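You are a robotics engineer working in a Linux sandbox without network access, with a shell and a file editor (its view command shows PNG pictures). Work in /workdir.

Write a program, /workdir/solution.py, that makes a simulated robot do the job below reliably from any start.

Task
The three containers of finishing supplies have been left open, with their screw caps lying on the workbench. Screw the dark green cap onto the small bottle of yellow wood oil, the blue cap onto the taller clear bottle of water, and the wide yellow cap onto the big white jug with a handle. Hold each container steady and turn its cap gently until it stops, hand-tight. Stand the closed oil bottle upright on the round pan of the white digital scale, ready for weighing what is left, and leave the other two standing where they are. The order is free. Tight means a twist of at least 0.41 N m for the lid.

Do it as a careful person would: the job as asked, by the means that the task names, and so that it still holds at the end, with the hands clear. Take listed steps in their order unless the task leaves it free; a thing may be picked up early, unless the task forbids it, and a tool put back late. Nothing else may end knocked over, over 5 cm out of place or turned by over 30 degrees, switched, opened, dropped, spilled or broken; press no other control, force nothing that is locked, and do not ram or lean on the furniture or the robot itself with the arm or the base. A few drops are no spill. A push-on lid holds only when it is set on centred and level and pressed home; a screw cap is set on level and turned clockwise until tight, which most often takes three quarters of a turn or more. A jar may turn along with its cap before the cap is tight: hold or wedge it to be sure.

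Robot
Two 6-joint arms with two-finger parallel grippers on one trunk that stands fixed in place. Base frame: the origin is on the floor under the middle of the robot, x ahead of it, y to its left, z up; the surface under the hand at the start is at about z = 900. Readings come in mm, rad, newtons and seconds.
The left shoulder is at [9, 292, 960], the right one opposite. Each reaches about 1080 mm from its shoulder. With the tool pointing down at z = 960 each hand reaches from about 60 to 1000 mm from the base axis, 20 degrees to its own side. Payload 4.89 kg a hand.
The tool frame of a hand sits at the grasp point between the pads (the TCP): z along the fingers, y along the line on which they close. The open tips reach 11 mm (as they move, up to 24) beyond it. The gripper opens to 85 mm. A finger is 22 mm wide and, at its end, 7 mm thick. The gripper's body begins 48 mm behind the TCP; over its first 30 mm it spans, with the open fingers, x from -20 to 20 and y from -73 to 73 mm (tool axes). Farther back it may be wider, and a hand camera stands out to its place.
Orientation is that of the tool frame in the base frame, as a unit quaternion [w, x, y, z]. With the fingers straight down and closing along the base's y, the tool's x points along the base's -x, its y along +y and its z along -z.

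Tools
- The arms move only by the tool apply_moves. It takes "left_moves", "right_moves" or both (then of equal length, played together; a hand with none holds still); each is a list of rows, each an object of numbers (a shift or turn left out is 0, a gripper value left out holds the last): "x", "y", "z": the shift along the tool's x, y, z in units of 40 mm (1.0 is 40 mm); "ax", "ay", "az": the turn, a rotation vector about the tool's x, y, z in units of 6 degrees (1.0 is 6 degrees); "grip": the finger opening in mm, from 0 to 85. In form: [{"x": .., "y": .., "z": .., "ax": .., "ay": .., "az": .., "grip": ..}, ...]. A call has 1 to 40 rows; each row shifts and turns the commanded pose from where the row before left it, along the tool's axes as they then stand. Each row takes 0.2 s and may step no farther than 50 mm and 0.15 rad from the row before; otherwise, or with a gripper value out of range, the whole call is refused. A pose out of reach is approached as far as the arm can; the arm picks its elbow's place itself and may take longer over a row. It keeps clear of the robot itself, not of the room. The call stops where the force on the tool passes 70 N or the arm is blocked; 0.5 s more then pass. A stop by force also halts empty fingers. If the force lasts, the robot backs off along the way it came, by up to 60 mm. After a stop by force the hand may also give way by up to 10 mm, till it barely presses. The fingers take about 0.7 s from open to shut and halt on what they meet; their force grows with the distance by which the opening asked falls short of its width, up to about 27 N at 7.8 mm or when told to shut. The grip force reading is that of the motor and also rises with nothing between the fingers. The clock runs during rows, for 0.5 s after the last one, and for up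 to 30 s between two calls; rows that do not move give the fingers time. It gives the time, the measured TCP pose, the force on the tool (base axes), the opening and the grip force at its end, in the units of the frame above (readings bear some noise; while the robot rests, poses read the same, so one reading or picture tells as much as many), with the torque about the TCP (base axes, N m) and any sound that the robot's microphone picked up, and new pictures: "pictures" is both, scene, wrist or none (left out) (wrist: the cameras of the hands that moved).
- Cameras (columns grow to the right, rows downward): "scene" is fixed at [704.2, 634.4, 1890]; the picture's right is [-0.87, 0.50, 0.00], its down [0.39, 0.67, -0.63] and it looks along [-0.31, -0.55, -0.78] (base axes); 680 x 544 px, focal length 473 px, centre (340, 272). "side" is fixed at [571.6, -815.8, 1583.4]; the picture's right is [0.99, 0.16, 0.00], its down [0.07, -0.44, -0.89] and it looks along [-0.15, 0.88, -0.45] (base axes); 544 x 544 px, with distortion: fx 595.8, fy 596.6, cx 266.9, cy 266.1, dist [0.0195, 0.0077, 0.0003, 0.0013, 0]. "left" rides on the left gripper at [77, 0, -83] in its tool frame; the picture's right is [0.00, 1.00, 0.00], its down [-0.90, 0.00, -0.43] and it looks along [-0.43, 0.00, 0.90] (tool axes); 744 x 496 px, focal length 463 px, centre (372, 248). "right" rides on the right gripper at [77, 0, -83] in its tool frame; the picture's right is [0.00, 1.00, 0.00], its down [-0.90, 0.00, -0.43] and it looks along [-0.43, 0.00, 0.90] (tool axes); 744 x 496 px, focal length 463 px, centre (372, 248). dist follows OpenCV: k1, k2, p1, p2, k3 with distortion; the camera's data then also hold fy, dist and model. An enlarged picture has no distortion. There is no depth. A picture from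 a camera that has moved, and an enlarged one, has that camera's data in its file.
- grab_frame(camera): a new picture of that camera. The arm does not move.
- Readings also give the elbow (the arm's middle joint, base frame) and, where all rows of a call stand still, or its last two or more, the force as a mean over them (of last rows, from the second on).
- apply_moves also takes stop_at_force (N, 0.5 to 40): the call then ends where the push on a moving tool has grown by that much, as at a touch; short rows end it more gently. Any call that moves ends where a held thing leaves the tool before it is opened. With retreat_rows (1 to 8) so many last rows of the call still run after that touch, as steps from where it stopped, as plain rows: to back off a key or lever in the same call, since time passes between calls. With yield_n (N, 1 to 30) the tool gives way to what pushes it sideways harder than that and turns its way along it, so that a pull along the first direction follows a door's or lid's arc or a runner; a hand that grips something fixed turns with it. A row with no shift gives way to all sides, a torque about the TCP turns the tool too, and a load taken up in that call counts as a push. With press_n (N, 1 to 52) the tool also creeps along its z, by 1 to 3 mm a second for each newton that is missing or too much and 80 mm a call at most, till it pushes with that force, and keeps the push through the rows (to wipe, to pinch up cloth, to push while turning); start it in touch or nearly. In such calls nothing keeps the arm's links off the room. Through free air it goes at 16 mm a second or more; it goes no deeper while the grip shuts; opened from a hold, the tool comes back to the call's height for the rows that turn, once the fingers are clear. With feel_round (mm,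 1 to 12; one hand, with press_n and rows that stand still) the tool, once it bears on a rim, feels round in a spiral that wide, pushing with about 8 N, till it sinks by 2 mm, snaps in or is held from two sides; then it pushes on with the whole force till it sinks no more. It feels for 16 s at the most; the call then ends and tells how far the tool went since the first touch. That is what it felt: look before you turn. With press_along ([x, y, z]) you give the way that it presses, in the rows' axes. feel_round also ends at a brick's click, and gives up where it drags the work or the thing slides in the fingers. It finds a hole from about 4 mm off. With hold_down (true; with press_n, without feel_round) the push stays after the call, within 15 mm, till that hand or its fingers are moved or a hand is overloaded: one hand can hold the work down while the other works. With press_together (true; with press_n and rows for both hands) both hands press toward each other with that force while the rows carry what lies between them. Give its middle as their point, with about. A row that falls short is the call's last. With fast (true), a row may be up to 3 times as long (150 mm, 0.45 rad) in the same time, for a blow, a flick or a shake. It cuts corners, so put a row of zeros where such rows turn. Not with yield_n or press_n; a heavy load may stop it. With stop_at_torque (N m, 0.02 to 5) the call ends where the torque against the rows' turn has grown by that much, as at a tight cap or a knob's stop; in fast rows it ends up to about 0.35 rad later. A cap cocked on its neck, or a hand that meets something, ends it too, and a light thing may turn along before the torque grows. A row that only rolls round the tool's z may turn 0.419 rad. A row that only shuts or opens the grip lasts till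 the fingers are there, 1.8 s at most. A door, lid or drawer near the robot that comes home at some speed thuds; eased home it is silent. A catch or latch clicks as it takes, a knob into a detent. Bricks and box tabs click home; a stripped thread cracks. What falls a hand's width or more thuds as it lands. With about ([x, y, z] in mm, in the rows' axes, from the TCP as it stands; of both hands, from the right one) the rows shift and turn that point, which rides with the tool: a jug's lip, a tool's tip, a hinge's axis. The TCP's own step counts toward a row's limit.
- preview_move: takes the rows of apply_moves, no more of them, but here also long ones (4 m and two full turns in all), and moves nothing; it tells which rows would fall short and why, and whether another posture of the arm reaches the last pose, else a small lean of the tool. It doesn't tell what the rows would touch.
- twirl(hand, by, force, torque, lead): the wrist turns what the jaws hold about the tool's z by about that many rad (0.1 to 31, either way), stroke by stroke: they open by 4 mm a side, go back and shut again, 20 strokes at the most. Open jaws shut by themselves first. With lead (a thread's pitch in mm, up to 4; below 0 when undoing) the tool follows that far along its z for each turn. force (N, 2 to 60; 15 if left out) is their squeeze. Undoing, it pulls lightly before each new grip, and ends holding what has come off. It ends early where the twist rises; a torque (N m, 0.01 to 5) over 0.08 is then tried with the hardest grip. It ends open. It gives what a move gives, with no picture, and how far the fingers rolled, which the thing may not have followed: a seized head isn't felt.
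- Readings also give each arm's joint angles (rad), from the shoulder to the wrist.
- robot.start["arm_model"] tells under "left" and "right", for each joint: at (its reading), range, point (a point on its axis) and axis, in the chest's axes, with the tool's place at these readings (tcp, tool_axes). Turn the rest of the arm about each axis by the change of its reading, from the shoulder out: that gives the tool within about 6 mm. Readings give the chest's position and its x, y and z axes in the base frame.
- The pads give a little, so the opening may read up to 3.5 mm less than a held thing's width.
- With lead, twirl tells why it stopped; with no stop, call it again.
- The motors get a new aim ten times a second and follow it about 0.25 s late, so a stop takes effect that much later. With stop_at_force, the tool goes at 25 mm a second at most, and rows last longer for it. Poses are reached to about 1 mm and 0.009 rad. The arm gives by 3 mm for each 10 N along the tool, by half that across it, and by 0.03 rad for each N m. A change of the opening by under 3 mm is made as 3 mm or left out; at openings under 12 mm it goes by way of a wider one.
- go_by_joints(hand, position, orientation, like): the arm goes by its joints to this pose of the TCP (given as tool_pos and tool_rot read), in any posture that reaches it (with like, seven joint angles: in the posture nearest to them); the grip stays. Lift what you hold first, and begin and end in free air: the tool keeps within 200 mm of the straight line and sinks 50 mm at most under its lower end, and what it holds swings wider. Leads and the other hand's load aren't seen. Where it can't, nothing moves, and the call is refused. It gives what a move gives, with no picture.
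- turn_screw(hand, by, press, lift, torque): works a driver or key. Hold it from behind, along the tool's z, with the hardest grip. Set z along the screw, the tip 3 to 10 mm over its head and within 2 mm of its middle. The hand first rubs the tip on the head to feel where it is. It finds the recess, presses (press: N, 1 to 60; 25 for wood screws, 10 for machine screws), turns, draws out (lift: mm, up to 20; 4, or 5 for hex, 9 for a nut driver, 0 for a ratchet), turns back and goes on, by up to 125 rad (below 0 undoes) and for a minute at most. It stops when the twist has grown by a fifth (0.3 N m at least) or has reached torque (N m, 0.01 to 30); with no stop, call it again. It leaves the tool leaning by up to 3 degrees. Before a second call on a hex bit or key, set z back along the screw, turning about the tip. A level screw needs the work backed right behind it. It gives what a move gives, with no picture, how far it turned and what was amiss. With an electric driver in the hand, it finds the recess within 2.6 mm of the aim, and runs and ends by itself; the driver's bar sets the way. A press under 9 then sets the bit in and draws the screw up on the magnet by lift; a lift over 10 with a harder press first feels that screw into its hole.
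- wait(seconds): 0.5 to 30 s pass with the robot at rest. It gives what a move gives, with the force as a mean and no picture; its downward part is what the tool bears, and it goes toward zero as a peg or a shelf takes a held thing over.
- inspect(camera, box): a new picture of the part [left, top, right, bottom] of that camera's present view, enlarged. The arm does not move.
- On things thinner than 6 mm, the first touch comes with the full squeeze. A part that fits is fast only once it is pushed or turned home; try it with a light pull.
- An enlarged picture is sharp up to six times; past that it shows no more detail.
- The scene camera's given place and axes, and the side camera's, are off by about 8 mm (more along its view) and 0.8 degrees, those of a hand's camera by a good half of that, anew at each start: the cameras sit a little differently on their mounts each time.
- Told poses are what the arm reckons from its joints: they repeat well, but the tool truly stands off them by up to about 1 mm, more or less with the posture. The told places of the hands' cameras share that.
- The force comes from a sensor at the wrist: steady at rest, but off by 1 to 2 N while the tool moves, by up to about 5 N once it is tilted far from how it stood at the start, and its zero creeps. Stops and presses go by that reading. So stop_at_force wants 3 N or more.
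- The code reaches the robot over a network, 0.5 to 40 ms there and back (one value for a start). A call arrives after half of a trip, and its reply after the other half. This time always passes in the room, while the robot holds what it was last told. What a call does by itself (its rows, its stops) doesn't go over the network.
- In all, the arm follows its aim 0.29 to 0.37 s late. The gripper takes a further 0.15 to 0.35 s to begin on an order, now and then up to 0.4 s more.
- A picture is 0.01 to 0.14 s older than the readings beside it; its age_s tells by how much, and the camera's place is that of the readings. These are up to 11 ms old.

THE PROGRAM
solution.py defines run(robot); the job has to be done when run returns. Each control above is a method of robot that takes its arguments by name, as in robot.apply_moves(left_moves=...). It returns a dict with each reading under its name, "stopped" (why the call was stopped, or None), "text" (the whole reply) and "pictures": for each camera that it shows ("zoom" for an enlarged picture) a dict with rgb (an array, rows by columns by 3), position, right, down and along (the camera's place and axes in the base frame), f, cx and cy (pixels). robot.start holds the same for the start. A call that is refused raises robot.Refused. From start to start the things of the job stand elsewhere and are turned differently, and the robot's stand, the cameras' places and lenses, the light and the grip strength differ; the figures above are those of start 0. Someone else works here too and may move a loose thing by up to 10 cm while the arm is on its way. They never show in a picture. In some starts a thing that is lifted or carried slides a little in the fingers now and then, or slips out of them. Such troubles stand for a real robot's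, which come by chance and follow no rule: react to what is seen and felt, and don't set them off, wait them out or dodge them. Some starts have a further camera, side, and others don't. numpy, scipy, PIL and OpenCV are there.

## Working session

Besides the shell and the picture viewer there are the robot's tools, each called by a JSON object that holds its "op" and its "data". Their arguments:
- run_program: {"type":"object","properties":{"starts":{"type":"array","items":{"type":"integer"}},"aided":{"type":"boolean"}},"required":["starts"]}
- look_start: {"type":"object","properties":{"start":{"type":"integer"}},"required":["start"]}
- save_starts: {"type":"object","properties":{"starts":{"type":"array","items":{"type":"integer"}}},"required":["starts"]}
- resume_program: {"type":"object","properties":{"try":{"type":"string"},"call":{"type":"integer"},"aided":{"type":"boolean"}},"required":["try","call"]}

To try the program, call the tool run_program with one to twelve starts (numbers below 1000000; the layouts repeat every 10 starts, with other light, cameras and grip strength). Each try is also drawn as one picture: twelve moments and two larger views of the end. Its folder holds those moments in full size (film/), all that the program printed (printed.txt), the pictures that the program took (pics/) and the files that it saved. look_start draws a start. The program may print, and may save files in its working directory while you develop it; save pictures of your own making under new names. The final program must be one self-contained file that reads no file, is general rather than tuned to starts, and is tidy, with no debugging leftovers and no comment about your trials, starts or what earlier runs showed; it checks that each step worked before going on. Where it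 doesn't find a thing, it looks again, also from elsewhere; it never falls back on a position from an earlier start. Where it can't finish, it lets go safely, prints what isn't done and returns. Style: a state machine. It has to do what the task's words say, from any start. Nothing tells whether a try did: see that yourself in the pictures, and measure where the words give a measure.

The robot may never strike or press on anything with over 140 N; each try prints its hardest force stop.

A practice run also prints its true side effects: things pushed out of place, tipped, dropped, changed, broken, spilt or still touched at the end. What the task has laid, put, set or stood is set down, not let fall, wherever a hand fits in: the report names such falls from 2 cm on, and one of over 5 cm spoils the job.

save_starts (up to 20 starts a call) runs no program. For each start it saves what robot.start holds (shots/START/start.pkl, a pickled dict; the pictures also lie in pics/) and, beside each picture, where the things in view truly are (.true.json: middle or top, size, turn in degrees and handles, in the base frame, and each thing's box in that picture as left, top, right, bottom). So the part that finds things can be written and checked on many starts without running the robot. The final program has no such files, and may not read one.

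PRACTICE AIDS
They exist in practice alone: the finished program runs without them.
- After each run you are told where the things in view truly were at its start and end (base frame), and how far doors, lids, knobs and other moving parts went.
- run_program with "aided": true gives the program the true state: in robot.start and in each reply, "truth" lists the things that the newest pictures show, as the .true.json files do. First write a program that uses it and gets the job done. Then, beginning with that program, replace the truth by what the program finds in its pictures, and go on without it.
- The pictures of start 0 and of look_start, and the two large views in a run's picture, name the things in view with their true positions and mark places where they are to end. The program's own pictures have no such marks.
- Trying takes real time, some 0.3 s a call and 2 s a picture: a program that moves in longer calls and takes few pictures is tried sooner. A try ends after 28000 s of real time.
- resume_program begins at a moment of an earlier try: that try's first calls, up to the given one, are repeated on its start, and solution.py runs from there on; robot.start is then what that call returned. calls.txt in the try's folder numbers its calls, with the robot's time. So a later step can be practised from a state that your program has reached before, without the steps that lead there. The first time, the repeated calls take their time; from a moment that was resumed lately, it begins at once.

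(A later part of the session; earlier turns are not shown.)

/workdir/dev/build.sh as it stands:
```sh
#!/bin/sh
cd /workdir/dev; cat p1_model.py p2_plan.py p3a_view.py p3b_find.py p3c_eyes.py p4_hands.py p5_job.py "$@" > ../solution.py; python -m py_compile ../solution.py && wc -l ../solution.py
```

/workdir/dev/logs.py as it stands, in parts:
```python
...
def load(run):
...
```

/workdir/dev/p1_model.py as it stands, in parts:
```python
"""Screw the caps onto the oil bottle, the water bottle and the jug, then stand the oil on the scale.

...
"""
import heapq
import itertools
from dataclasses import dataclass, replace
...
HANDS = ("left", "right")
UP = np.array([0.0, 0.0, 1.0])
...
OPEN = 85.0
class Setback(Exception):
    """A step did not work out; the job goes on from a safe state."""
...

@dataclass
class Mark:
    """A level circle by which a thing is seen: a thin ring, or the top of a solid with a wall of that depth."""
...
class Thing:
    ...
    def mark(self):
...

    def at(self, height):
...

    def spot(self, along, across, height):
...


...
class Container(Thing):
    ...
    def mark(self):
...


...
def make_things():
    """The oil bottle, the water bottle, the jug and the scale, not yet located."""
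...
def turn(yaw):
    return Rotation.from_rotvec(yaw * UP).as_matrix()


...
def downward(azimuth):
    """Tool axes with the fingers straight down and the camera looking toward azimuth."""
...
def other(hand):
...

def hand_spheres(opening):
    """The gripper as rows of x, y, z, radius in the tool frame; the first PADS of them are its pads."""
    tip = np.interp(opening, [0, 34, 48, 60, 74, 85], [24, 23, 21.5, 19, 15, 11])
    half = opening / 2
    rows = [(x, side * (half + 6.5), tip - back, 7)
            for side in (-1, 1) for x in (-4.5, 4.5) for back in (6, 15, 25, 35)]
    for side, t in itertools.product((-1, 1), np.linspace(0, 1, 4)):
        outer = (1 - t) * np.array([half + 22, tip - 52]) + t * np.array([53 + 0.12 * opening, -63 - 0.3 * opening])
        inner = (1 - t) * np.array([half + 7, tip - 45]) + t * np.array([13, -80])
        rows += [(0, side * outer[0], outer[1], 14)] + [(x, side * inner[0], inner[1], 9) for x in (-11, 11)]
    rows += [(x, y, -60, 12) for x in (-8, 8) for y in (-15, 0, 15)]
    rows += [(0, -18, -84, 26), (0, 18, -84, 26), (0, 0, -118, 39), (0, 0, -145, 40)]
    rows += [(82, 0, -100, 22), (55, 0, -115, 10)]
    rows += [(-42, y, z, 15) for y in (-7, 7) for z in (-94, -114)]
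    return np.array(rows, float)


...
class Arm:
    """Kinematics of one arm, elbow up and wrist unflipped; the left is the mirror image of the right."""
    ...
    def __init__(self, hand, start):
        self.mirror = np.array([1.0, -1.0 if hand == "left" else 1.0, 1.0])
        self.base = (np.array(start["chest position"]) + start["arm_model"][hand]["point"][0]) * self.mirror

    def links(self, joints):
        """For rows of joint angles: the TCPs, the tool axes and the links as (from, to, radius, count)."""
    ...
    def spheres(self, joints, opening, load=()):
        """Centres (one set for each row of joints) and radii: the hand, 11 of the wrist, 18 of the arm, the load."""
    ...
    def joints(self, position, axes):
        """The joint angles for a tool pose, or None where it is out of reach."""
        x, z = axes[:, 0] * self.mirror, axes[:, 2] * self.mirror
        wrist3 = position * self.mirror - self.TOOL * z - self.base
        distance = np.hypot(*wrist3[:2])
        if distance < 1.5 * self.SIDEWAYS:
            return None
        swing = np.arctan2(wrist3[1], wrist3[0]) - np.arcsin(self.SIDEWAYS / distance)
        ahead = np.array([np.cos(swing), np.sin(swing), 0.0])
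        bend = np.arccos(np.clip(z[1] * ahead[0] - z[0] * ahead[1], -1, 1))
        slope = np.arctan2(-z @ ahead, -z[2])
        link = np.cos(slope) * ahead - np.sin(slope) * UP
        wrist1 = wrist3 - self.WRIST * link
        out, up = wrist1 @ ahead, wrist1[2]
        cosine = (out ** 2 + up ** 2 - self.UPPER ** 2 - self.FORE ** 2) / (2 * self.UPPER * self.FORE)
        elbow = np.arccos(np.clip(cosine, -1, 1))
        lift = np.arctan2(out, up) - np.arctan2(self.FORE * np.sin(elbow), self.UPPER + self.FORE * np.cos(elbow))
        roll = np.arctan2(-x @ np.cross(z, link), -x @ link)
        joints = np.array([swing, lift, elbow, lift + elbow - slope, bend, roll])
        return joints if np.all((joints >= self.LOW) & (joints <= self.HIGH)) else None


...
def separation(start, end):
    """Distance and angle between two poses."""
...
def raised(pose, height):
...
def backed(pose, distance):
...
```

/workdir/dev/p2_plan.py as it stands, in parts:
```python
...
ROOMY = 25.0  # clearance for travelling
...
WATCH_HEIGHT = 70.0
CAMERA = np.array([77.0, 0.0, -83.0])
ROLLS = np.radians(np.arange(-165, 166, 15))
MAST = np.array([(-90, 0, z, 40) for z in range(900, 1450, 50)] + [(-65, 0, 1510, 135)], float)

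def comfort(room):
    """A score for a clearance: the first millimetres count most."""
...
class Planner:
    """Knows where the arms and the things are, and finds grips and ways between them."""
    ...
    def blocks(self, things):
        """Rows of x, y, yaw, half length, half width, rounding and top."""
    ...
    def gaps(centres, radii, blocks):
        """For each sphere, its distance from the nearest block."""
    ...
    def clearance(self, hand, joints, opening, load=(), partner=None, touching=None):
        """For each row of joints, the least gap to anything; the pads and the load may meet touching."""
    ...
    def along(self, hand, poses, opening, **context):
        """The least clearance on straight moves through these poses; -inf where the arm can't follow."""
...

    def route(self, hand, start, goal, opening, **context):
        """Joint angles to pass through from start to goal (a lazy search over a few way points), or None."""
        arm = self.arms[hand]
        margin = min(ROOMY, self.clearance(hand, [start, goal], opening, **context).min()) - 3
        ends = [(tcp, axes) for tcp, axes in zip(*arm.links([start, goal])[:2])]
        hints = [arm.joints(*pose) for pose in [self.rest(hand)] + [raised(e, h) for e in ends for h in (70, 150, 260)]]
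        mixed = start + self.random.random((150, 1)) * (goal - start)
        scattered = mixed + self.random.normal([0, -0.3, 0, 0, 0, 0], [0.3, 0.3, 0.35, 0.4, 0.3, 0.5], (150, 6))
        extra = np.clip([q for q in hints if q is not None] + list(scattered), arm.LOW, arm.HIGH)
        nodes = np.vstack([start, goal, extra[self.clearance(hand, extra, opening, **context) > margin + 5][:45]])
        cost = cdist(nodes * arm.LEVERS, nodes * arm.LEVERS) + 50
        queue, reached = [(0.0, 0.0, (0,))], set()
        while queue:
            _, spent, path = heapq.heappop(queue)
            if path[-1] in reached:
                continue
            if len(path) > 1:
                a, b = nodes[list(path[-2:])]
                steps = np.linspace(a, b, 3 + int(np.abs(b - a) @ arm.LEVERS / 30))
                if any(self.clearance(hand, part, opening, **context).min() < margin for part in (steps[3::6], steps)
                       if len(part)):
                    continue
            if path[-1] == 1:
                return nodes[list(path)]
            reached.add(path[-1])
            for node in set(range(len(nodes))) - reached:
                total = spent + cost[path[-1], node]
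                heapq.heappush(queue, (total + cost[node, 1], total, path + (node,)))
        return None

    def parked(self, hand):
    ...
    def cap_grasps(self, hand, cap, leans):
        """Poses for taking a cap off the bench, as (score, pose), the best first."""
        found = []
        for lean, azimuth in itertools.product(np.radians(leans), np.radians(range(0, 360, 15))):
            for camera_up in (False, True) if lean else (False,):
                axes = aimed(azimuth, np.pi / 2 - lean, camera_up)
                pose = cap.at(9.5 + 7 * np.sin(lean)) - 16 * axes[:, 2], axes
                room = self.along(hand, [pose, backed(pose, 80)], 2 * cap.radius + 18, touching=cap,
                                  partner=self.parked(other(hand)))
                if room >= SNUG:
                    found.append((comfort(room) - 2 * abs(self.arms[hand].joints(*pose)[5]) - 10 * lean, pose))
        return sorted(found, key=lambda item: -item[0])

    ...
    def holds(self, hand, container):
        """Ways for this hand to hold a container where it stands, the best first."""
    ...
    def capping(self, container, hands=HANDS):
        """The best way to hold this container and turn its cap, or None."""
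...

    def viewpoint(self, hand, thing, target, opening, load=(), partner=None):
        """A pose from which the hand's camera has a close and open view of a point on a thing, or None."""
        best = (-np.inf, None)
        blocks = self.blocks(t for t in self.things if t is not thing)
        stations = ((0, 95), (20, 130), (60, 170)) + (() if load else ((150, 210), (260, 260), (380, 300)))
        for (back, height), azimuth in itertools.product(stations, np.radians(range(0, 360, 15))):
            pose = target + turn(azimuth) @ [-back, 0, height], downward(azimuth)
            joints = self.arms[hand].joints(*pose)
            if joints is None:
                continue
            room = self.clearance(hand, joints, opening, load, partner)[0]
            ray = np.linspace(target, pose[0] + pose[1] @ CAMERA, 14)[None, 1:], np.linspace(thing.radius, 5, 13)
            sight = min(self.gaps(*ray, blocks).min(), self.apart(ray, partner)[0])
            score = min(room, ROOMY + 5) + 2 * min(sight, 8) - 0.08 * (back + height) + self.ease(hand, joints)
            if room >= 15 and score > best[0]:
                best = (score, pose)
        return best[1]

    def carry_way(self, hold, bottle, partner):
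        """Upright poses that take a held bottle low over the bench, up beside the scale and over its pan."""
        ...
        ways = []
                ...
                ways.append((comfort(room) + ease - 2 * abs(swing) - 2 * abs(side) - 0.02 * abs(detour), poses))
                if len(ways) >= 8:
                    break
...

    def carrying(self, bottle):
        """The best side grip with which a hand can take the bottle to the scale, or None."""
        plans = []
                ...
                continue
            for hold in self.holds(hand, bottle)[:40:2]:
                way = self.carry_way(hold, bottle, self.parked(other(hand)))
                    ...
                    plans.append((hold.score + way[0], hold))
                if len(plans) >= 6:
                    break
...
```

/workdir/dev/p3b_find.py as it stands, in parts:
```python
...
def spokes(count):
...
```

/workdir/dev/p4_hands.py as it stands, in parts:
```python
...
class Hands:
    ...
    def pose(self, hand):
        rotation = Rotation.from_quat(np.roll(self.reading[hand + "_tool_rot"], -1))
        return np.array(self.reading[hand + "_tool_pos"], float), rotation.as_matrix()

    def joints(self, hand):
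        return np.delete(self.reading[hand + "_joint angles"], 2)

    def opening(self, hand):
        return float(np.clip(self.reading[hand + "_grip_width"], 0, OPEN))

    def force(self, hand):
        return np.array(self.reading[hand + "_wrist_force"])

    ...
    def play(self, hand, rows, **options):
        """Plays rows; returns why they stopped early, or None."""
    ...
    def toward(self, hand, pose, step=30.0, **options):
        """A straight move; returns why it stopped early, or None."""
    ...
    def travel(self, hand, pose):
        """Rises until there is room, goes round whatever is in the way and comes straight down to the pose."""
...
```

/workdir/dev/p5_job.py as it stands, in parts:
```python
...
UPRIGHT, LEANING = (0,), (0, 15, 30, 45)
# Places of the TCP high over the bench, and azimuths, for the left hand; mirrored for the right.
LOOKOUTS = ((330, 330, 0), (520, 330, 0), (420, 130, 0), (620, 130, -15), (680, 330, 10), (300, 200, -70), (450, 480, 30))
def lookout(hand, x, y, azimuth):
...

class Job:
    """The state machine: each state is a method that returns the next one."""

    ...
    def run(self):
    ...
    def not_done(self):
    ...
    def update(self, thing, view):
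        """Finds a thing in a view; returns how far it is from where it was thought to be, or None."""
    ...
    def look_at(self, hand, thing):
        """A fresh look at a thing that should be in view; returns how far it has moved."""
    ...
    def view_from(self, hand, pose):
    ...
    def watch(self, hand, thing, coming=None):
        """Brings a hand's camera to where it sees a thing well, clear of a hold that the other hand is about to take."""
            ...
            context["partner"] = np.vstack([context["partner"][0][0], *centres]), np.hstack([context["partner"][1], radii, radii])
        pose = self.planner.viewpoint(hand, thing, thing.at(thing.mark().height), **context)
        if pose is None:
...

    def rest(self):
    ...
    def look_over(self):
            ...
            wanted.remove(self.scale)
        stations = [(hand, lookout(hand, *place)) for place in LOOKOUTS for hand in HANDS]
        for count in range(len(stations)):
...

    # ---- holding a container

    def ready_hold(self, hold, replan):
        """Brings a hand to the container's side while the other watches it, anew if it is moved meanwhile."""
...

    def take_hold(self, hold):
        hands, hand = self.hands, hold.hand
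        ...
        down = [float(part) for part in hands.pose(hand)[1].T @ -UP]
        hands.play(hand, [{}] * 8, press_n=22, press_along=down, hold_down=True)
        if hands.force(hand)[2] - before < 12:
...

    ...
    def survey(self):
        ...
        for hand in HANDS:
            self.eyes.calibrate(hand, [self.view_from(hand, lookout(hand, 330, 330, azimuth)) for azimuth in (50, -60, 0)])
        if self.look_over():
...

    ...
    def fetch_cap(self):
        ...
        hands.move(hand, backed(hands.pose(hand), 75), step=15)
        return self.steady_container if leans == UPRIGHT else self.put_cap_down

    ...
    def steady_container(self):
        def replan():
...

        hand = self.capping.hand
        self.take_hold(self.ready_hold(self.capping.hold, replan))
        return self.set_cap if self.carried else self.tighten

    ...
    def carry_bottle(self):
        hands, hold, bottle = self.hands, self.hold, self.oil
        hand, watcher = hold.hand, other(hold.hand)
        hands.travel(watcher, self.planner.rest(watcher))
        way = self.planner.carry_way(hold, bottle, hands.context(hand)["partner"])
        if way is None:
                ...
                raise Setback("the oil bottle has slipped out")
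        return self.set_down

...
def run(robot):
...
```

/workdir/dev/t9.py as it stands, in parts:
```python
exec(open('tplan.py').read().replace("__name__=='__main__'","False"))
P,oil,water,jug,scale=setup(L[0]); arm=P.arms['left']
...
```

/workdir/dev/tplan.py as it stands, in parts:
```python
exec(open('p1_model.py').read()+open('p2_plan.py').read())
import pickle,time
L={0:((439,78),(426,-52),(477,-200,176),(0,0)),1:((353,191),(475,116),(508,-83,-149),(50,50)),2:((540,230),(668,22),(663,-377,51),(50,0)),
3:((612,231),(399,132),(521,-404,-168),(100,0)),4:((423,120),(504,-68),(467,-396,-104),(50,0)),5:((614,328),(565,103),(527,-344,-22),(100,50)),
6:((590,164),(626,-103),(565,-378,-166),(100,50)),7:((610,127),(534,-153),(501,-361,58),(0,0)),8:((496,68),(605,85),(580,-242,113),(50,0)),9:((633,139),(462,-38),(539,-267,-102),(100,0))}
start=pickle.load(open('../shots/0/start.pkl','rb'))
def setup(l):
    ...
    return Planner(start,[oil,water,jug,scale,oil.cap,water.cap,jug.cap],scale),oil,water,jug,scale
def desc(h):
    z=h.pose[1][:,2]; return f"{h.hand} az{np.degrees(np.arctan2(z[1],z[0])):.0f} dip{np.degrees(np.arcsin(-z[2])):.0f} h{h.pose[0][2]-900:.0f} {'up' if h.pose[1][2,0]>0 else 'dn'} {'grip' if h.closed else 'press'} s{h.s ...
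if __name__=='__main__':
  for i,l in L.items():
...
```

```bash
cd /workdir/dev; python - <<'E'
s=open('p5_job.py').read()
a=s.index("# Places of the TCP high"); b=s.index("class Job:")
s=s[:a].rstrip('\n')+"\n\n\n"+s[b:]
a=s.index("        stations = [(hand, lookout"); b=s.index("    # ---- holding a container")
s=s[:a]+'''        search = Search(self.planner, wanted)
        for _ in range(14):
            hand, pose = search.next_lookout({hand: self.hands.pose(hand) for hand in HANDS})
            self.hands.travel(other(hand), self.planner.rest(other(hand)))
            view = self.view_from(hand, pose)
            search.found([thing for thing in search.wanted() if self.update(thing, view) is not None])
            if not search.wanted():
                break
        self.rest()
        return search.wanted()

'''+s[b:]
s=s.replace('''            self.eyes.calibrate(hand, [self.view_from(hand, lookout(hand, 330, 330, azimuth)) for azimuth in (50, -60, 0)])''','''            poses = [(self.planner.rest(hand)[0], downward(azimuth)) for azimuth in np.radians((55, -55, 0))]
            self.eyes.calibrate(hand, [self.view_from(hand, pose) for pose in poses])''')
open('p5_job.py','w').write(s)
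s=open('p2_plan.py').read()
s=s.replace("CAMERA = np.array([77.0, 0.0, -83.0])\n","CAMERA = np.array([77.0, 0.0, -83.0])\nCAMERA_AXES = np.array([[0, 1, 0], [-0.9, 0, -0.43], [-0.43, 0, 0.9]]).T\n")
s=s.rstrip('\n')+'''


class Search:
    """Keeps track of where the wanted things may still be, and picks the lookouts that are likeliest to show them."""

    def __init__(self, planner, things):
        spots = np.array(list(itertools.product(range(200, 950, 40), range(-600, 601, 40))), float)
        self.spots, self.chances = {}, {}
        for thing in things:
            places, chances = spots, 1 / (1 + ((np.abs(spots - [480, 0]) / [250, 400]) ** 4).sum(axis=1))
            if thing.xy is not None:
                chances = np.append(0.03 * chances + np.exp(-np.linalg.norm(spots - thing.xy, axis=1) / 70), 150)
                places = np.vstack([spots, thing.xy])
            self.spots[thing] = np.insert(places, 2, thing.foot + thing.mark().height, axis=1)
            self.chances[thing] = chances
        self.lookouts = []
        for hand, x, y, azimuth in itertools.product(HANDS, (330, 420, 520, 590, 650), (130, 230, 330, 410), (0, -60, 60)):
            pose = np.array([x, y if hand == "left" else -y, 1350.0]), downward(np.radians(azimuth))
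            if planner.along(hand, [pose], OPEN, partner=planner.parked(other(hand))) >= ROOMY:
                self.lookouts.append((hand, pose, {thing: self.sight(pose, thing) for thing in things}))

    def sight(self, pose, thing):
        """For each spot, the chance that the thing would be seen there: in the picture, past the fingers, not too aslant."""
        rays = self.spots[thing] - pose[0] - pose[1] @ CAMERA
        right, down, depth = (rays @ pose[1] @ CAMERA_AXES).T
        margin = thing.mark().radius + 8
        right, up, down = (np.abs(right) + margin) / depth, (margin - down) / depth, (down + margin) / depth
        shown = (depth > 0) & (right < 0.78) & (up < 0.52) & (down < np.where(right < 0.3, 0.52, 0.2))
        return shown * np.interp(np.hypot(*rays.T[:2]) / -rays[:, 2], (0.6, 1.2), (0.85, 0.2))

    def wanted(self):
        return list(self.chances)

    def found(self, things):
        for thing in things:
            del self.chances[thing]

    def next_lookout(self, poses):
        def worth(lookout):
            hand, pose, sights = lookout
            distance, angle = separation(poses[hand], pose)
            gain = sum(chances @ sights[thing] / chances.sum() for thing, chances in self.chances.items())
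            return gain / (1 + 0.2 * (distance > 20) + distance / 1500 + angle / 4)

        hand, pose, sights = self.lookouts.pop(int(np.argmax([worth(lookout) for lookout in self.lookouts])))
        for thing in self.chances:
            self.chances[thing] *= 1 - sights[thing]
        return hand, pose
'''
open('p2_plan.py','w').write(s)
E
cat > mock.py <<'E'
"""Kinematic stand-in for the robot: tests the job's planning on layouts with moved things."""
import pickle,time,sys,copy,io,contextlib
exec(''.join(open(f).read() for f in 'p1_model.py p2_plan.py p3a_view.py p3b_find.py p3c_eyes.py p4_hands.py p5_job.py'.split()))
src=open('tplan.py').read(); exec(src[src.index('L={'):src.index('start=pickle')]); exec(src[src.index('def desc'):src.index("if __name__")])
START=pickle.load(open('../shots/0/start.pkl','rb'))
class Mock:
    class Refused(Exception): pass
    def __init__(s,layout,seed,moves):
        s.rng=np.random.default_rng(seed); s.start=dict(START); s.r=dict(START); s.calls=s.rows=s.pics=0; s.least=(99,''); s.notes=[]
        oil,water,jug,scale=make_things(); o,w,j,d=layout; d=np.array(d,float)
        oil.xy=np.array(o,float);water.xy=np.array(w,float);jug.xy=np.array(j[:2],float);jug.yaw=np.radians(j[2])
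        scale.xy=d+[781,292]; oil.cap.xy=d+[330,270];water.cap.xy=d+[300,50];jug.cap.xy=d+[300,-200]; s.d=d
        s.T={t.name:t for t in (oil,water,jug,scale,oil.cap,water.cap,jug.cap)}; s.P=Planner(START,list(s.T.values()),scale)
        s.pose={h:(np.array(START[h+'_tool_pos']),Rotation.from_quat(np.roll(START[h+'_tool_rot'],-1)).as_matrix()) for h in HANDS}
        s.q={h:s.P.arms[h].joints(*s.pose[h]) for h in HANDS}
        s.tomove=list(s.rng.choice([n for n in s.T if n!='scale'],moves,replace=False)); s.job=None
    def shove(s,t):
        others=[x for x in s.T.values() if x is not t]
        for _ in range(200):
            a=s.rng.uniform(0,7); xy=t.xy+s.rng.uniform(40,100)*np.array([np.cos(a),np.sin(a)]); new=replace(t,xy=xy,yaw=t.yaw+s.rng.uniform(-.3,.3)*(t.name=='jug'))
            ring=np.array([new.spot(u,v,10) for u in (-85,0,85) for v in (-59,0,59)]) if t.name=='jug' else new.at(10)+t.radius*spokes(12)
            if s.P.gaps(ring,0,s.P.blocks(others)).min()<15 or ring[:,0].min()<200+s.d[0] or ring[:,0].max()>720+s.d[0] or ring[:,1].min()<-495+s.d[1]: continue
            if min(s.P.gaps(*s.P.arms[h].spheres(s.q[h],85),s.P.blocks([new])).min() for h in HANDS)<20: continue
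            t.xy,t.yaw=new.xy,new.yaw; s.notes.append(f'moved {t.name} to {xy.round()} {np.degrees(t.yaw):.0f}'); return
    def apply_moves(s,left_moves=None,right_moves=None,**o):
        h='left' if left_moves else 'right'; s.calls+=1; stopped=None; job=s.job
        for row in left_moves or right_moves:
            s.rows+=1; d=40*np.array([row.get(k,0) for k in 'xyz']); a=np.radians(6*np.array([row.get(k,0) for k in ('ax','ay','az')]))
            if np.linalg.norm(d)>50 or np.linalg.norm(a)>0.15 and not (abs(a[2])<0.419 and np.linalg.norm(a[:2])+np.linalg.norm(d)==0): raise s.Refused('row too long')
            p,R=s.pose[h]; new=(p+R@d,R@Rotation.from_rotvec(a).as_matrix())
            lo,hi=Arm.LOW,Arm.HIGH; Arm.LOW,Arm.HIGH=lo-.06,hi+.06; q=s.P.arms[h].joints(*new); Arm.LOW,Arm.HIGH=lo,hi
            if q is None: stopped='out of reach'; break
            s.pose[h],s.q[h]=new,q
            if 'grip' in row: s.r[h+'_grip_width']=row['grip']
            c=job.container
            for n in list(s.tomove):
                t=s.T[n]
                if c is not None and n in (c.name,c.cap.name) and t.xy is not None and job.hold is None and np.linalg.norm(new[0]-t.at(t.height))<s.rng.uniform(100,300): s.tomove.remove(n); s.shove(t)
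            near=[t for t in s.T.values() if t.xy is not None and c is not None and t.name in (c.name,c.cap.name)]
            near=min(near,key=lambda t:np.linalg.norm(t.at(t.height/2)-new[0]),default=None)
            if job.hold is not None and c is job.oil and c.twist>0 and job.hold.hand==h: near=s.T['oil bottle']
            room=s.P.clearance(h,q,s.r[h+'_grip_width'],partner=s.P.arms[other(h)].spheres(s.q[other(h)],s.r[other(h)+'_grip_width']),touching=near)[0]
            if room<s.least[0]: s.least=(room,[f.f_code.co_name for f in frames()][2:6])
        s.r.update({h+'_tool_pos':s.pose[h][0].copy(),h+'_tool_rot':np.roll(Rotation.from_matrix(s.pose[h][1]).as_quat(),1),h+'_joint angles':np.insert(s.q[h],2,0),'stopped':stopped})
        if o.get('hold_down'): s.r[h+'_wrist_force']=[0,0,22]
        elif 'grip' not in row: s.r[h+'_wrist_force']=[0,0,0]
        return dict(s.r)
def frames():
    f=sys._getframe(2)
    while f: yield f; f=f.f_back
class Eyes:
    def __init__(s,hands): s.h=hands; s.m=hands.robot
    def view(s,hand): s.m.pics+=1; return hand,s.h.pose(hand)
    def calibrate(s,*a): pass
    def cap_in_hand(s,*a): return np.zeros(3)
    def bottle_in_hand(s,*a): return np.zeros(3)
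    def locate(s,thing,view):
        t=s.m.T[thing.name]; pose=view[1]
        if t.xy is None or abs(t.foot-thing.foot)>1: return None
        ray=t.at(thing.mark().height)-pose[0]-pose[1]@CAMERA; r,d,z=ray@pose[1]@CAMERA_AXES; m=thing.mark().radius*.7
        if z<0 or (abs(r)+m)/z>.8 or (m-d)/z>.53 or (d+m)/z>(.53 if (abs(r)+m)/z<.32 else .22) or np.hypot(*ray[:2])/-ray[2]>1.1: return None
        line=np.linspace(t.at(thing.mark().height),pose[0]+pose[1]@CAMERA,30)
        if s.m.P.gaps(line,0,s.m.P.blocks([x for x in s.m.T.values() if x is not t and x.name!='scale'])).min()<0: return None
        return t.xy+s.m.rng.normal(0,.4,2),(t.yaw+s.m.rng.normal(0,.02))*(t.name=='jug')
class Hands(Hands):
    def lower(s,hand,distance): s.toward(hand,raised(s.pose(hand),-distance+(20 if distance==25 else 8 if distance==20 else 1 if distance==9 else 5))); return True
    def grip(s,hand,opening):
        job=s.robot.job; names=[f.f_code.co_name for f in frames()]; T=s.robot.T
        if opening==0 and 'take_hold' in names: opening=job.hold.closed
        elif opening==0 and 'ready_hold' not in names:
            opening=2*job.container.cap.radius; T[job.container.cap.name].xy=None
        elif 'put_cap_down' in names: T[job.container.cap.name].xy=(s.pose(hand)[0]-s.pose(hand)[1]@job.carried[1][1].T@job.carried[1][0])[:2]; s.robot.notes.append('cap put at %s'%T[job.container.cap.name].xy.round())
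        elif 'set_down' in names: T['oil bottle'].xy,T['oil bottle'].foot=T['scale'].xy,937
        return super().grip(hand,opening)
class Job(Job):
    def tighten(s):
        h,p=s.capping.hand,s.capping; s.robot.notes.append(f"{s.container.name[:3]}:{h[0]}{abs(np.degrees(p.first_roll-p.last_roll)):.0f} {desc(p.hold)}")
        n=12; s.hands.play(h,[{'az':abs(np.degrees(p.last_roll-p.first_roll))/6/n}]*n); s.container.twist=.6; return s.let_go
    def set_down(s):
        s.robot.notes.append('carry '+desc(s.hold)); return super().set_down()
def trial(layout,seed,moves):
    m=Mock(L[layout],seed,moves); m.job=job=Job(m); t=time.process_time(); out=io.StringIO()
    with contextlib.redirect_stdout(out): job.run()
    return not job.not_done(),m,time.process_time()-t,[l for l in out.getvalue().splitlines() if l.startswith('Setback')]
def one(a):
    ok,m,t,sb=trial(*a); short={}
    for l in sb: short[l[11:]]=short.get(l[11:],0)+1
    return ok,m.least[0],len(sb),f"{a} {'ok' if ok else 'FAIL'} cpu {t:.0f} calls {m.calls} rows {m.rows} pics {m.pics} least {m.least[0]:.0f} {m.least[1] if m.least[0]<0 else ''} {short or ''}",m.notes
if __name__=='__main__':
    from multiprocessing import Pool
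    moves,n0,n1=map(int,sys.argv[1:4]); R=[]
    with Pool(2) as pool:
        for ok,least,n,line,notes in pool.imap(one,[(i%10,i,moves) for i in range(n0,n1)]):
            R.append(ok)
            if len(sys.argv)>4 or not ok or least<-3 or n>2: print(line); print('      ',' | '.join(notes if len(sys.argv)>4 else [x for x in notes if x[:5] in('moved','cap p')]),flush=True)
    print(sum(R),'of',len(R))
E
export OMP_NUM_THREADS=1 OPENBLAS_NUM_THREADS=1; time python mock.py 0 0 10 v
```

```text
(0, 0, 0) ok cpu 16 calls 223 rows 1087 pics 57 least 11  
       oil:r60 left az-140 dip20 h58 up grip s30 | carry left az170 dip36 h72 up grip s31 | wat:r60 left az-150 dip28 h85 dn grip s26 | jug:r120 left az-40 dip20 h183 dn grip s27
(1, 1, 0) ok cpu 26 calls 235 rows 1230 pics 61 least 11  
       oil:r60 left az-140 dip20 h58 up grip s31 | carry left az-140 dip36 h72 up grip s30 | wat:r60 left az-120 dip20 h105 dn grip s26 | jug:l120 right az70 dip36 h185 dn grip s29
(2, 2, 0) ok cpu 20 calls 239 rows 1223 pics 62 least 11  
       oil:l60 right az-20 dip36 h72 dn grip s25 | carry left az-150 dip36 h72 up grip s31 | wat:r60 left az-120 dip28 h105 dn grip s27 | jug:r120 left az-90 dip36 h185 dn grip s27
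(3, 3, 0) ok cpu 24 calls 277 rows 1324 pics 74 least 5  {'fetch_cap: the blue cap is not to be seen': 2}
       oil:l60 right az130 dip36 h72 dn grip s27 | carry left az100 dip36 h72 up grip s29 | wat:l60 right az160 dip28 h85 dn grip s26 | jug:r120 left az-30 dip20 h183 dn grip s27
(4, 4, 0) ok cpu 18 calls 238 rows 1179 pics 63 least 11  
       oil:r60 left az-150 dip20 h58 up grip s31 | carry left az170 dip36 h72 up grip s31 | wat:l60 right az140 dip28 h85 dn grip s27 | jug:r120 left az-110 dip45 h243 dn press s24
(5, 5, 0) FAIL cpu 81 calls 363 rows 1618 pics 90 least 12  {'take_bottle: the oil bottle is not to be seen': 15}
       oil:l60 right az-10 dip36 h72 dn grip s24
(6, 6, 0) ok cpu 17 calls 236 rows 1232 pics 62 least 9  
       oil:r60 left az-140 dip20 h58 up grip s31 | carry left az-150 dip36 h72 up grip s31 | wat:r60 left az-130 dip28 h85 dn grip s26 | jug:r120 left az-30 dip20 h183 dn grip s27
(7, 7, 0) ok cpu 17 calls 213 rows 1060 pics 57 least 9  
       oil:l60 right az120 dip36 h72 dn grip s27 | carry left az100 dip36 h72 dn grip s27 | wat:r60 left az-140 dip28 h85 dn grip s26 | jug:r120 left az-120 dip36 h185 dn grip s28
(8, 8, 0) ok cpu 27 calls 225 rows 1164 pics 60 least 11  
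       oil:r60 left az-70 dip36 h72 dn grip s26 | carry left az-70 dip36 h72 dn grip s26 | wat:r60 left az-120 dip28 h105 dn grip s27 | jug:r120 left az-110 dip36 h185 dn grip s28
(9, 9, 0) ok cpu 14 calls 229 rows 1168 pics 60 least 11  
       oil:r60 left az-100 dip36 h72 dn grip s28 | carry left az-120 dip36 h72 up grip s30 | wat:r60 left az-150 dip28 h85 dn grip s27 | jug:r120 left az-100 dip45 h243 dn press s25
9 of 10
real	2m13.519s
user	4m16.089s
sys	0m4.588s
```

```bash
cd /workdir/dev; export OMP_NUM_THREADS=1 OPENBLAS_NUM_THREADS=1; python - <<'E' 2>&1 | head -40
import cProfile,pstats
exec(open('mock.py').read().replace("__name__=='__main__'","False"))
cProfile.run('trial(8,8,0)','tmp/prof')
s=pstats.Stats('tmp/prof'); 
rows=sorted(s.stats.items(),key=lambda kv:-kv[1][3])[:28]
for (f,l,n),(cc,nc,tt,ct,_) in rows: print(f'{n:24s}{nc:8d}{tt:7.2f}{ct:7.2f}')
E
```

```text
<built-in method builtins.exec>       1   0.00  34.20
<module>                       1   0.00  34.20
trial                          1   0.00  34.20
run                            1   0.00  34.20
along                       8934   0.29  23.16
take_bottle                    1   0.00  20.37
carrying                       1   0.00  20.00
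carry_way                     21   0.25  19.87
clearance                   9612   1.43  19.33
spheres                    12446   0.56   7.52
choose                         5   0.00   7.46
joints                     76609   2.82   7.12
cross                     136106   1.75   5.67
gaps                       16851   4.35   4.84
travel                        91   0.01   4.82
plan_capping                   3   0.00   4.70
holds                          6   0.01   4.69
<genexpr>                      9   0.00   4.32
capping                        6   0.05   4.32
moveaxis                  483251   1.13   4.22
apart                      16966   0.54   3.73
look_over                      6   0.00   3.70
links                      12789   1.02   3.33
<method 'reduce' of 'numpy.ufunc' objects>  469883   3.15   3.15
survey                         1   0.00   2.80
normalize_axis_tuple      967612   1.65   2.59
route                         71   0.05   2.53
linspace                  101559   1.09   2.41
```

```bash
cd /workdir/dev; python - <<'E'
s=open('p1_model.py').read()
s=s.replace("import heapq\n","import functools\nimport heapq\n")
s=s.replace("    return Rotation.from_rotvec(yaw * UP).as_matrix()\n","    cos, sin = np.cos(yaw), np.sin(yaw)\n    return np.array([[cos, -sin, 0.0], [sin, cos, 0.0], [0.0, 0.0, 1.0]])\n")
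s=s.replace("def hand_spheres(","@functools.lru_cache(maxsize=None)\ndef hand_spheres(")
s=s.replace('''        roll = np.arctan2(-x @ np.cross(z, link), -x @ link)
''','''        inward = np.array([-ahead[1], ahead[0], 0.0])
        across = np.cos(bend) * (-np.sin(slope) * ahead - np.cos(slope) * UP) - np.sin(bend) * inward
        roll = np.arctan2(-x @ across, -x @ link)
''')
open('p1_model.py','w').write(s)
s=open('p2_plan.py').read()
s=s.replace('''        hints = [arm.joints(*pose) for pose in [self.rest(hand)] + [raised(e, h) for e in ends for h in (70, 150, 260)]]
        mixed = start + self.random.random((150, 1)) * (goal - start)
        scattered = mixed + self.random.normal([0, -0.3, 0, 0, 0, 0], [0.3, 0.3, 0.35, 0.4, 0.3, 0.5], (150, 6))
        extra = np.clip([q for q in hints if q is not None] + list(scattered), arm.LOW, arm.HIGH)
        nodes = np.vstack([start, goal, extra[self.clearance(hand, extra, opening, **context) > margin + 5][:45]])
''','''        hints = [arm.joints(*raised(backed(end, back), height)) for end in ends
                 for back, height in ((0, 70), (0, 150), (0, 260), (80, 0), (160, 0), (120, 120), (160, 260))]
        mixed = start + self.random.random((4 * count, 1)) * (goal - start)
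        scattered = mixed + self.random.normal([0, -0.3, 0, 0, 0, 0], [0.3, 0.3, 0.35, 0.4, 0.3, 0.5], mixed.shape)
        extra = [arm.joints(*self.rest(hand))] + [q for q in hints if q is not None] + list(scattered)
        extra = np.clip(extra, arm.LOW, arm.HIGH)
        nodes = np.vstack([start, goal, extra[self.clearance(hand, extra, opening, **context) > margin + 3][:count]])
''').replace("def route(self, hand, start, goal, opening, **context):","def route(self, hand, start, goal, opening, count=45, **context):")
s=s.replace('''                heapq.heappush(queue, (total + cost[node, 1], total, path + (node,)))
        return None''','''                heapq.heappush(queue, (total + cost[node, 1], total, path + (node,)))
        return self.route(hand, start, goal, opening, 130, **context) if count < 130 else None''')
a=s.index("    def sight(self"); b=s.index("    def wanted(self)")
s=s[:a]+s[b:]
s=s.replace("{thing: self.sight(pose, thing) for thing in things}))","{t: in_sight(pose, self.spots[t], t.mark()) for t in things}))")
s=s.replace('''@dataclass
class Hold:''','''def in_sight(pose, points, mark):
    """For each point, the chance that a mark there is seen: in the picture, past the fingers and not too aslant."""
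    rays = points - pose[0] - pose[1] @ CAMERA
    right, down, depth = (rays @ pose[1] @ CAMERA_AXES).T
    margin = mark.radius + 8
    right, up, down = (np.abs(right) + margin) / depth, (margin - down) / depth, (down + margin) / depth
    shown = (depth > 0) & (right < 0.78) & (up < 0.52) & (down < np.where(right < 0.3, 0.52, 0.2))
    return shown * np.interp(np.hypot(*rays.T[:2]) / -rays.T[2], (0.6, 1.2), (0.85, 0.2))


@dataclass
class Hold:''')
s=s.replace('''    def viewpoint(self, hand, thing, target, opening, load=(), partner=None):
        """A pose from which the hand's camera has a close and open view of a point on a thing, or None."""
        best = (-np.inf, None)
''','''    def viewpoint(self, hand, thing, opening, load=(), partner=None):
        """A pose from which the hand's camera has a close and open view of a thing, or None."""
        best, target = (-np.inf, None), thing.at(thing.mark().height)
''').replace("((150, 210), (260, 260), (380, 300)))","((120, 220), (170, 290)))")
s=s.replace("            score = min(room, ROOMY + 5) + 2 * min(sight, 8)","            sight += 30 * (in_sight(pose, target, thing.mark()) - 0.85)\n            score = min(room, ROOMY + 5) + 2 * min(sight, 8)")
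s=s.replace('''                    found.append((comfort(room) - 2 * abs(self.arms[hand].joints(*pose)[5]) - 10 * lean, pose))''','''                    aslant = abs(lean + (-0.5 if camera_up else 0.5))
                    found.append((comfort(room) - 2 * abs(self.arms[hand].joints(*pose)[5]) - 5 * lean - 15 * aslant, pose))''')
open('p2_plan.py','w').write(s)
s=open('p5_job.py').read()
s=s.replace("thing, thing.at(thing.mark().height), **context)","thing, **context)")
open('p5_job.py','w').write(s)
E
export OMP_NUM_THREADS=1 OPENBLAS_NUM_THREADS=1; python - <<'E'
exec(open('tplan.py').read().replace("__name__=='__main__'","False"))
P,*_=setup(L[0]); rng=np.random.default_rng(0); e=0
for h in HANDS:
    for _ in range(200):
        q=rng.uniform(Arm.LOW,Arm.HIGH); t,a,_l=P.arms[h].links(q); r=P.arms[h].joints(t[0],a[0])
        if r is not None: t2,a2,_l=P.arms[h].links(r); e=max(e,np.abs(a2-a).max(),np.abs(t2-t).max())
print(e)
E
python mock.py 0 3 6 v
```

```text
4.547473508864641e-13
(3, 3, 0) FAIL cpu 56 calls 344 rows 1372 pics 75 least 11  {"take_bottle: the right hand can't get a view of the oil bottle": 15}
       oil:l60 right az130 dip36 h72 dn grip s27
(4, 4, 0) ok cpu 14 calls 238 rows 1184 pics 63 least 11  
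       oil:r60 left az-150 dip20 h58 up grip s31 | carry left az170 dip36 h72 up grip s31 | wat:l60 right az140 dip28 h85 dn grip s27 | jug:r120 left az-110 dip45 h243 dn press s24multiprocessing.pool.RemoteTraceback: 
"""
Traceback (most recent call last):
  File "/workdir/dev/mock.py", line 86, in one
    ok,m,t,sb=trial(*a); short={}
              ~~~~~^^^^
  File "/workdir/dev/mock.py", line 83, in trial
    with contextlib.redirect_stdout(out): job.run()
                                          ~~~~~~~^^
  File "<string>", line 1031, in run
  File "<string>", line 1244, in put_cap_down
  File "<string>", line 1081, in rest
  File "/workdir/dev/mock.py", line 72, in grip
    elif 'put_cap_down' in names: T[job.container.cap.name].xy=(s.pose(hand)[0]-s.pose(hand)[1]@job.carried[1][1].T@job.carried[1][0])[:2]; s.robot.notes.append('cap put at %s'%T[job.container.cap.name].xy.round())
                                                                                                ~~~~~~~~~~~^^^
TypeError: 'NoneType' object is not subscriptable
"""

The above exception was the direct cause of the following exception:

Traceback (most recent call last):
  File "/workdir/dev/mock.py", line 93, in <module>
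    for ok,least,n,line,notes in pool.imap(one,[(i%10,i,moves) for i in range(n0,n1)]):
                                 ~~~~~~~~~^^^^^^^^^^^^^^^^^^^^^^^^^^^^^^^^^^^^^^^^^^^^
TypeError: 'NoneType' object is not subscriptable
```

```bash
cd /workdir/dev; python - <<'E'
import pickle
st=pickle.load(open('../shots/0/start.pkl','rb')); print(st['arm_model']['left']['range'])
s=open('p2_plan.py').read()
s=s.replace("            for hold in self.holds(hand, bottle)[:40:2]:","            watching = [hold for hold in self.holds(hand, bottle) if hold.pose[1][2, 0] > 0 and hold.pose[1][2, 2] < -0.4]\n            for hold in watching[:30]:")
s=s.replace('''"""The best side grip with which a hand can take the bottle to the scale, or None."""''','''"""The best side grip, with the camera over the cap, for taking the bottle to the scale; or None."""''')
s=s.replace("if len(plans) >= 6:","if len(plans) >= 4:").replace("if len(ways) >= 8:","if len(ways) >= 6:")
open('p2_plan.py','w').write(s)
s=open('p5_job.py').read()
a=s.index("    def ready_hold"); b=s.index("    def take_hold")
s=s[:a]+'''    def ready_hold(self, hold, replan, watcher=None):
        """Brings a hand to the container's side, anew if that is moved meanwhile. A watcher's camera or its own tells."""
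        container = self.container
        for _ in range(4):
            if hold is None:
                raise Setback(f"no way to hold the {container.name}")
            along = container.handle if hold.closed else -container.handle
            planned_at = container.spot(along, 0, 0)
            if watcher:
                self.watch(watcher, container, hold)
            if not watcher or self.look_at(watcher, container) < 10:
                if abs(self.hands.opening(hold.hand) - hold.opening) > 3:
                    self.hands.grip(hold.hand, hold.opening)
                self.hands.travel(hold.hand, hold.ready)
                if self.look_at(watcher or hold.hand, container) < 7:
                    shift = container.spot(along, 0, 0) - planned_at
                    hold.pose, hold.ready = ((pose[0] + shift, pose[1]) for pose in (hold.pose, hold.ready))
                    return hold
                self.hands.travel(hold.hand, self.planner.rest(hold.hand))
            hold = replan()
        raise Setback(f"the {container.name} does not stay in place")

'''+s[b:]
s=s.replace("self.ready_hold(self.capping.hold, replan)","self.ready_hold(self.capping.hold, replan, hand)")
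s=s.replace('''        hand, watcher = hold.hand, other(hold.hand)
        hands.travel(watcher, self.planner.rest(watcher))
''','''        hand = hold.hand
''')
open('p5_job.py','w').write(s)
s=open('mock.py').read()
s=s.replace("elif 'put_cap_down' in names:","elif 'put_cap_down' in names and job.carried:").replace("/-ray[2]>1.1:","/-ray[2]>(1.1 if z>200 else 1.7):")
open('mock.py','w').write(s)
E
export OMP_NUM_THREADS=1 OPENBLAS_NUM_THREADS=1; python mock.py 0 0 10 v
```

```text
[[-2.96706, 2.96706], [-1.65806, 1.95477], [0.0, 0.0], [0.03491, 2.86234], [-1.15192, 4.76475], [-2.96706, 2.96706], [-3.05433, 3.05433]]
(0, 0, 0) ok cpu 14 calls 218 rows 1040 pics 56 least 11  
       oil:r60 left az-140 dip20 h58 up grip s30 | carry left az180 dip36 h72 up grip s31 | wat:r60 left az-150 dip28 h85 dn grip s26 | jug:r120 left az-40 dip20 h183 dn grip s27
(1, 1, 0) ok cpu 14 calls 231 rows 1191 pics 60 least 11  
       oil:r60 left az-140 dip20 h58 up grip s31 | carry left az-140 dip36 h72 up grip s30 | wat:r60 left az-120 dip20 h105 dn grip s26 | jug:l120 right az70 dip36 h185 dn grip s29
(2, 2, 0) ok cpu 21 calls 234 rows 1177 pics 61 least 12  
       oil:l60 right az-20 dip36 h72 dn grip s25 | carry left az-150 dip36 h72 up grip s31 | wat:r60 left az-120 dip28 h105 dn grip s27 | jug:r120 left az-90 dip36 h185 dn grip s27
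(3, 3, 0) ok cpu 13 calls 234 rows 1148 pics 63 least 5  
       oil:l60 right az130 dip36 h72 dn grip s27 | carry left az100 dip36 h72 up grip s29 | wat:l60 right az160 dip28 h85 dn grip s26 | jug:r120 left az-30 dip20 h183 dn grip s27
(4, 4, 0) ok cpu 13 calls 233 rows 1137 pics 62 least 11  
       oil:r60 left az-150 dip20 h58 up grip s31 | carry left az170 dip36 h72 up grip s31 | wat:l60 right az140 dip28 h85 dn grip s27 | jug:r120 left az-110 dip45 h243 dn press s24
(5, 5, 0) ok cpu 16 calls 279 rows 1321 pics 70 least 11  {'steady_container: the right arm did not get through: out of reach': 1}
       cap put at [489. 255.] | oil:l60 right az-10 dip36 h72 dn grip s24 | carry left az130 dip36 h72 up grip s30 | wat:r60 left az-130 dip28 h85 dn grip s27 | jug:r120 left az-30 dip35 h240 dn press s22
(6, 6, 0) ok cpu 12 calls 231 rows 1178 pics 61 least 9  
       oil:r60 left az-140 dip20 h58 up grip s31 | carry left az-150 dip36 h72 up grip s31 | wat:r60 left az-130 dip28 h85 dn grip s26 | jug:r120 left az-30 dip20 h183 dn grip s27
(7, 7, 0) ok cpu 14 calls 210 rows 1052 pics 56 least 9  
       oil:l60 right az120 dip36 h72 dn grip s27 | carry left az80 dip36 h72 up grip s28 | wat:r60 left az-140 dip28 h85 dn grip s26 | jug:r120 left az-120 dip36 h185 dn grip s28
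(8, 8, 0) ok cpu 22 calls 221 rows 1125 pics 59 least 11  
       oil:r60 left az-70 dip36 h72 dn grip s26 | carry left az-70 dip36 h72 up grip s24 | wat:r60 left az-120 dip28 h105 dn grip s27 | jug:r120 left az-110 dip36 h185 dn grip s28
(9, 9, 0) ok cpu 12 calls 225 rows 1135 pics 59 least 12  
       oil:r60 left az-100 dip36 h72 dn grip s28 | carry left az-120 dip36 h72 up grip s30 | wat:r60 left az-150 dip28 h85 dn grip s27 | jug:r120 left az-100 dip45 h243 dn press s25
10 of 10
```

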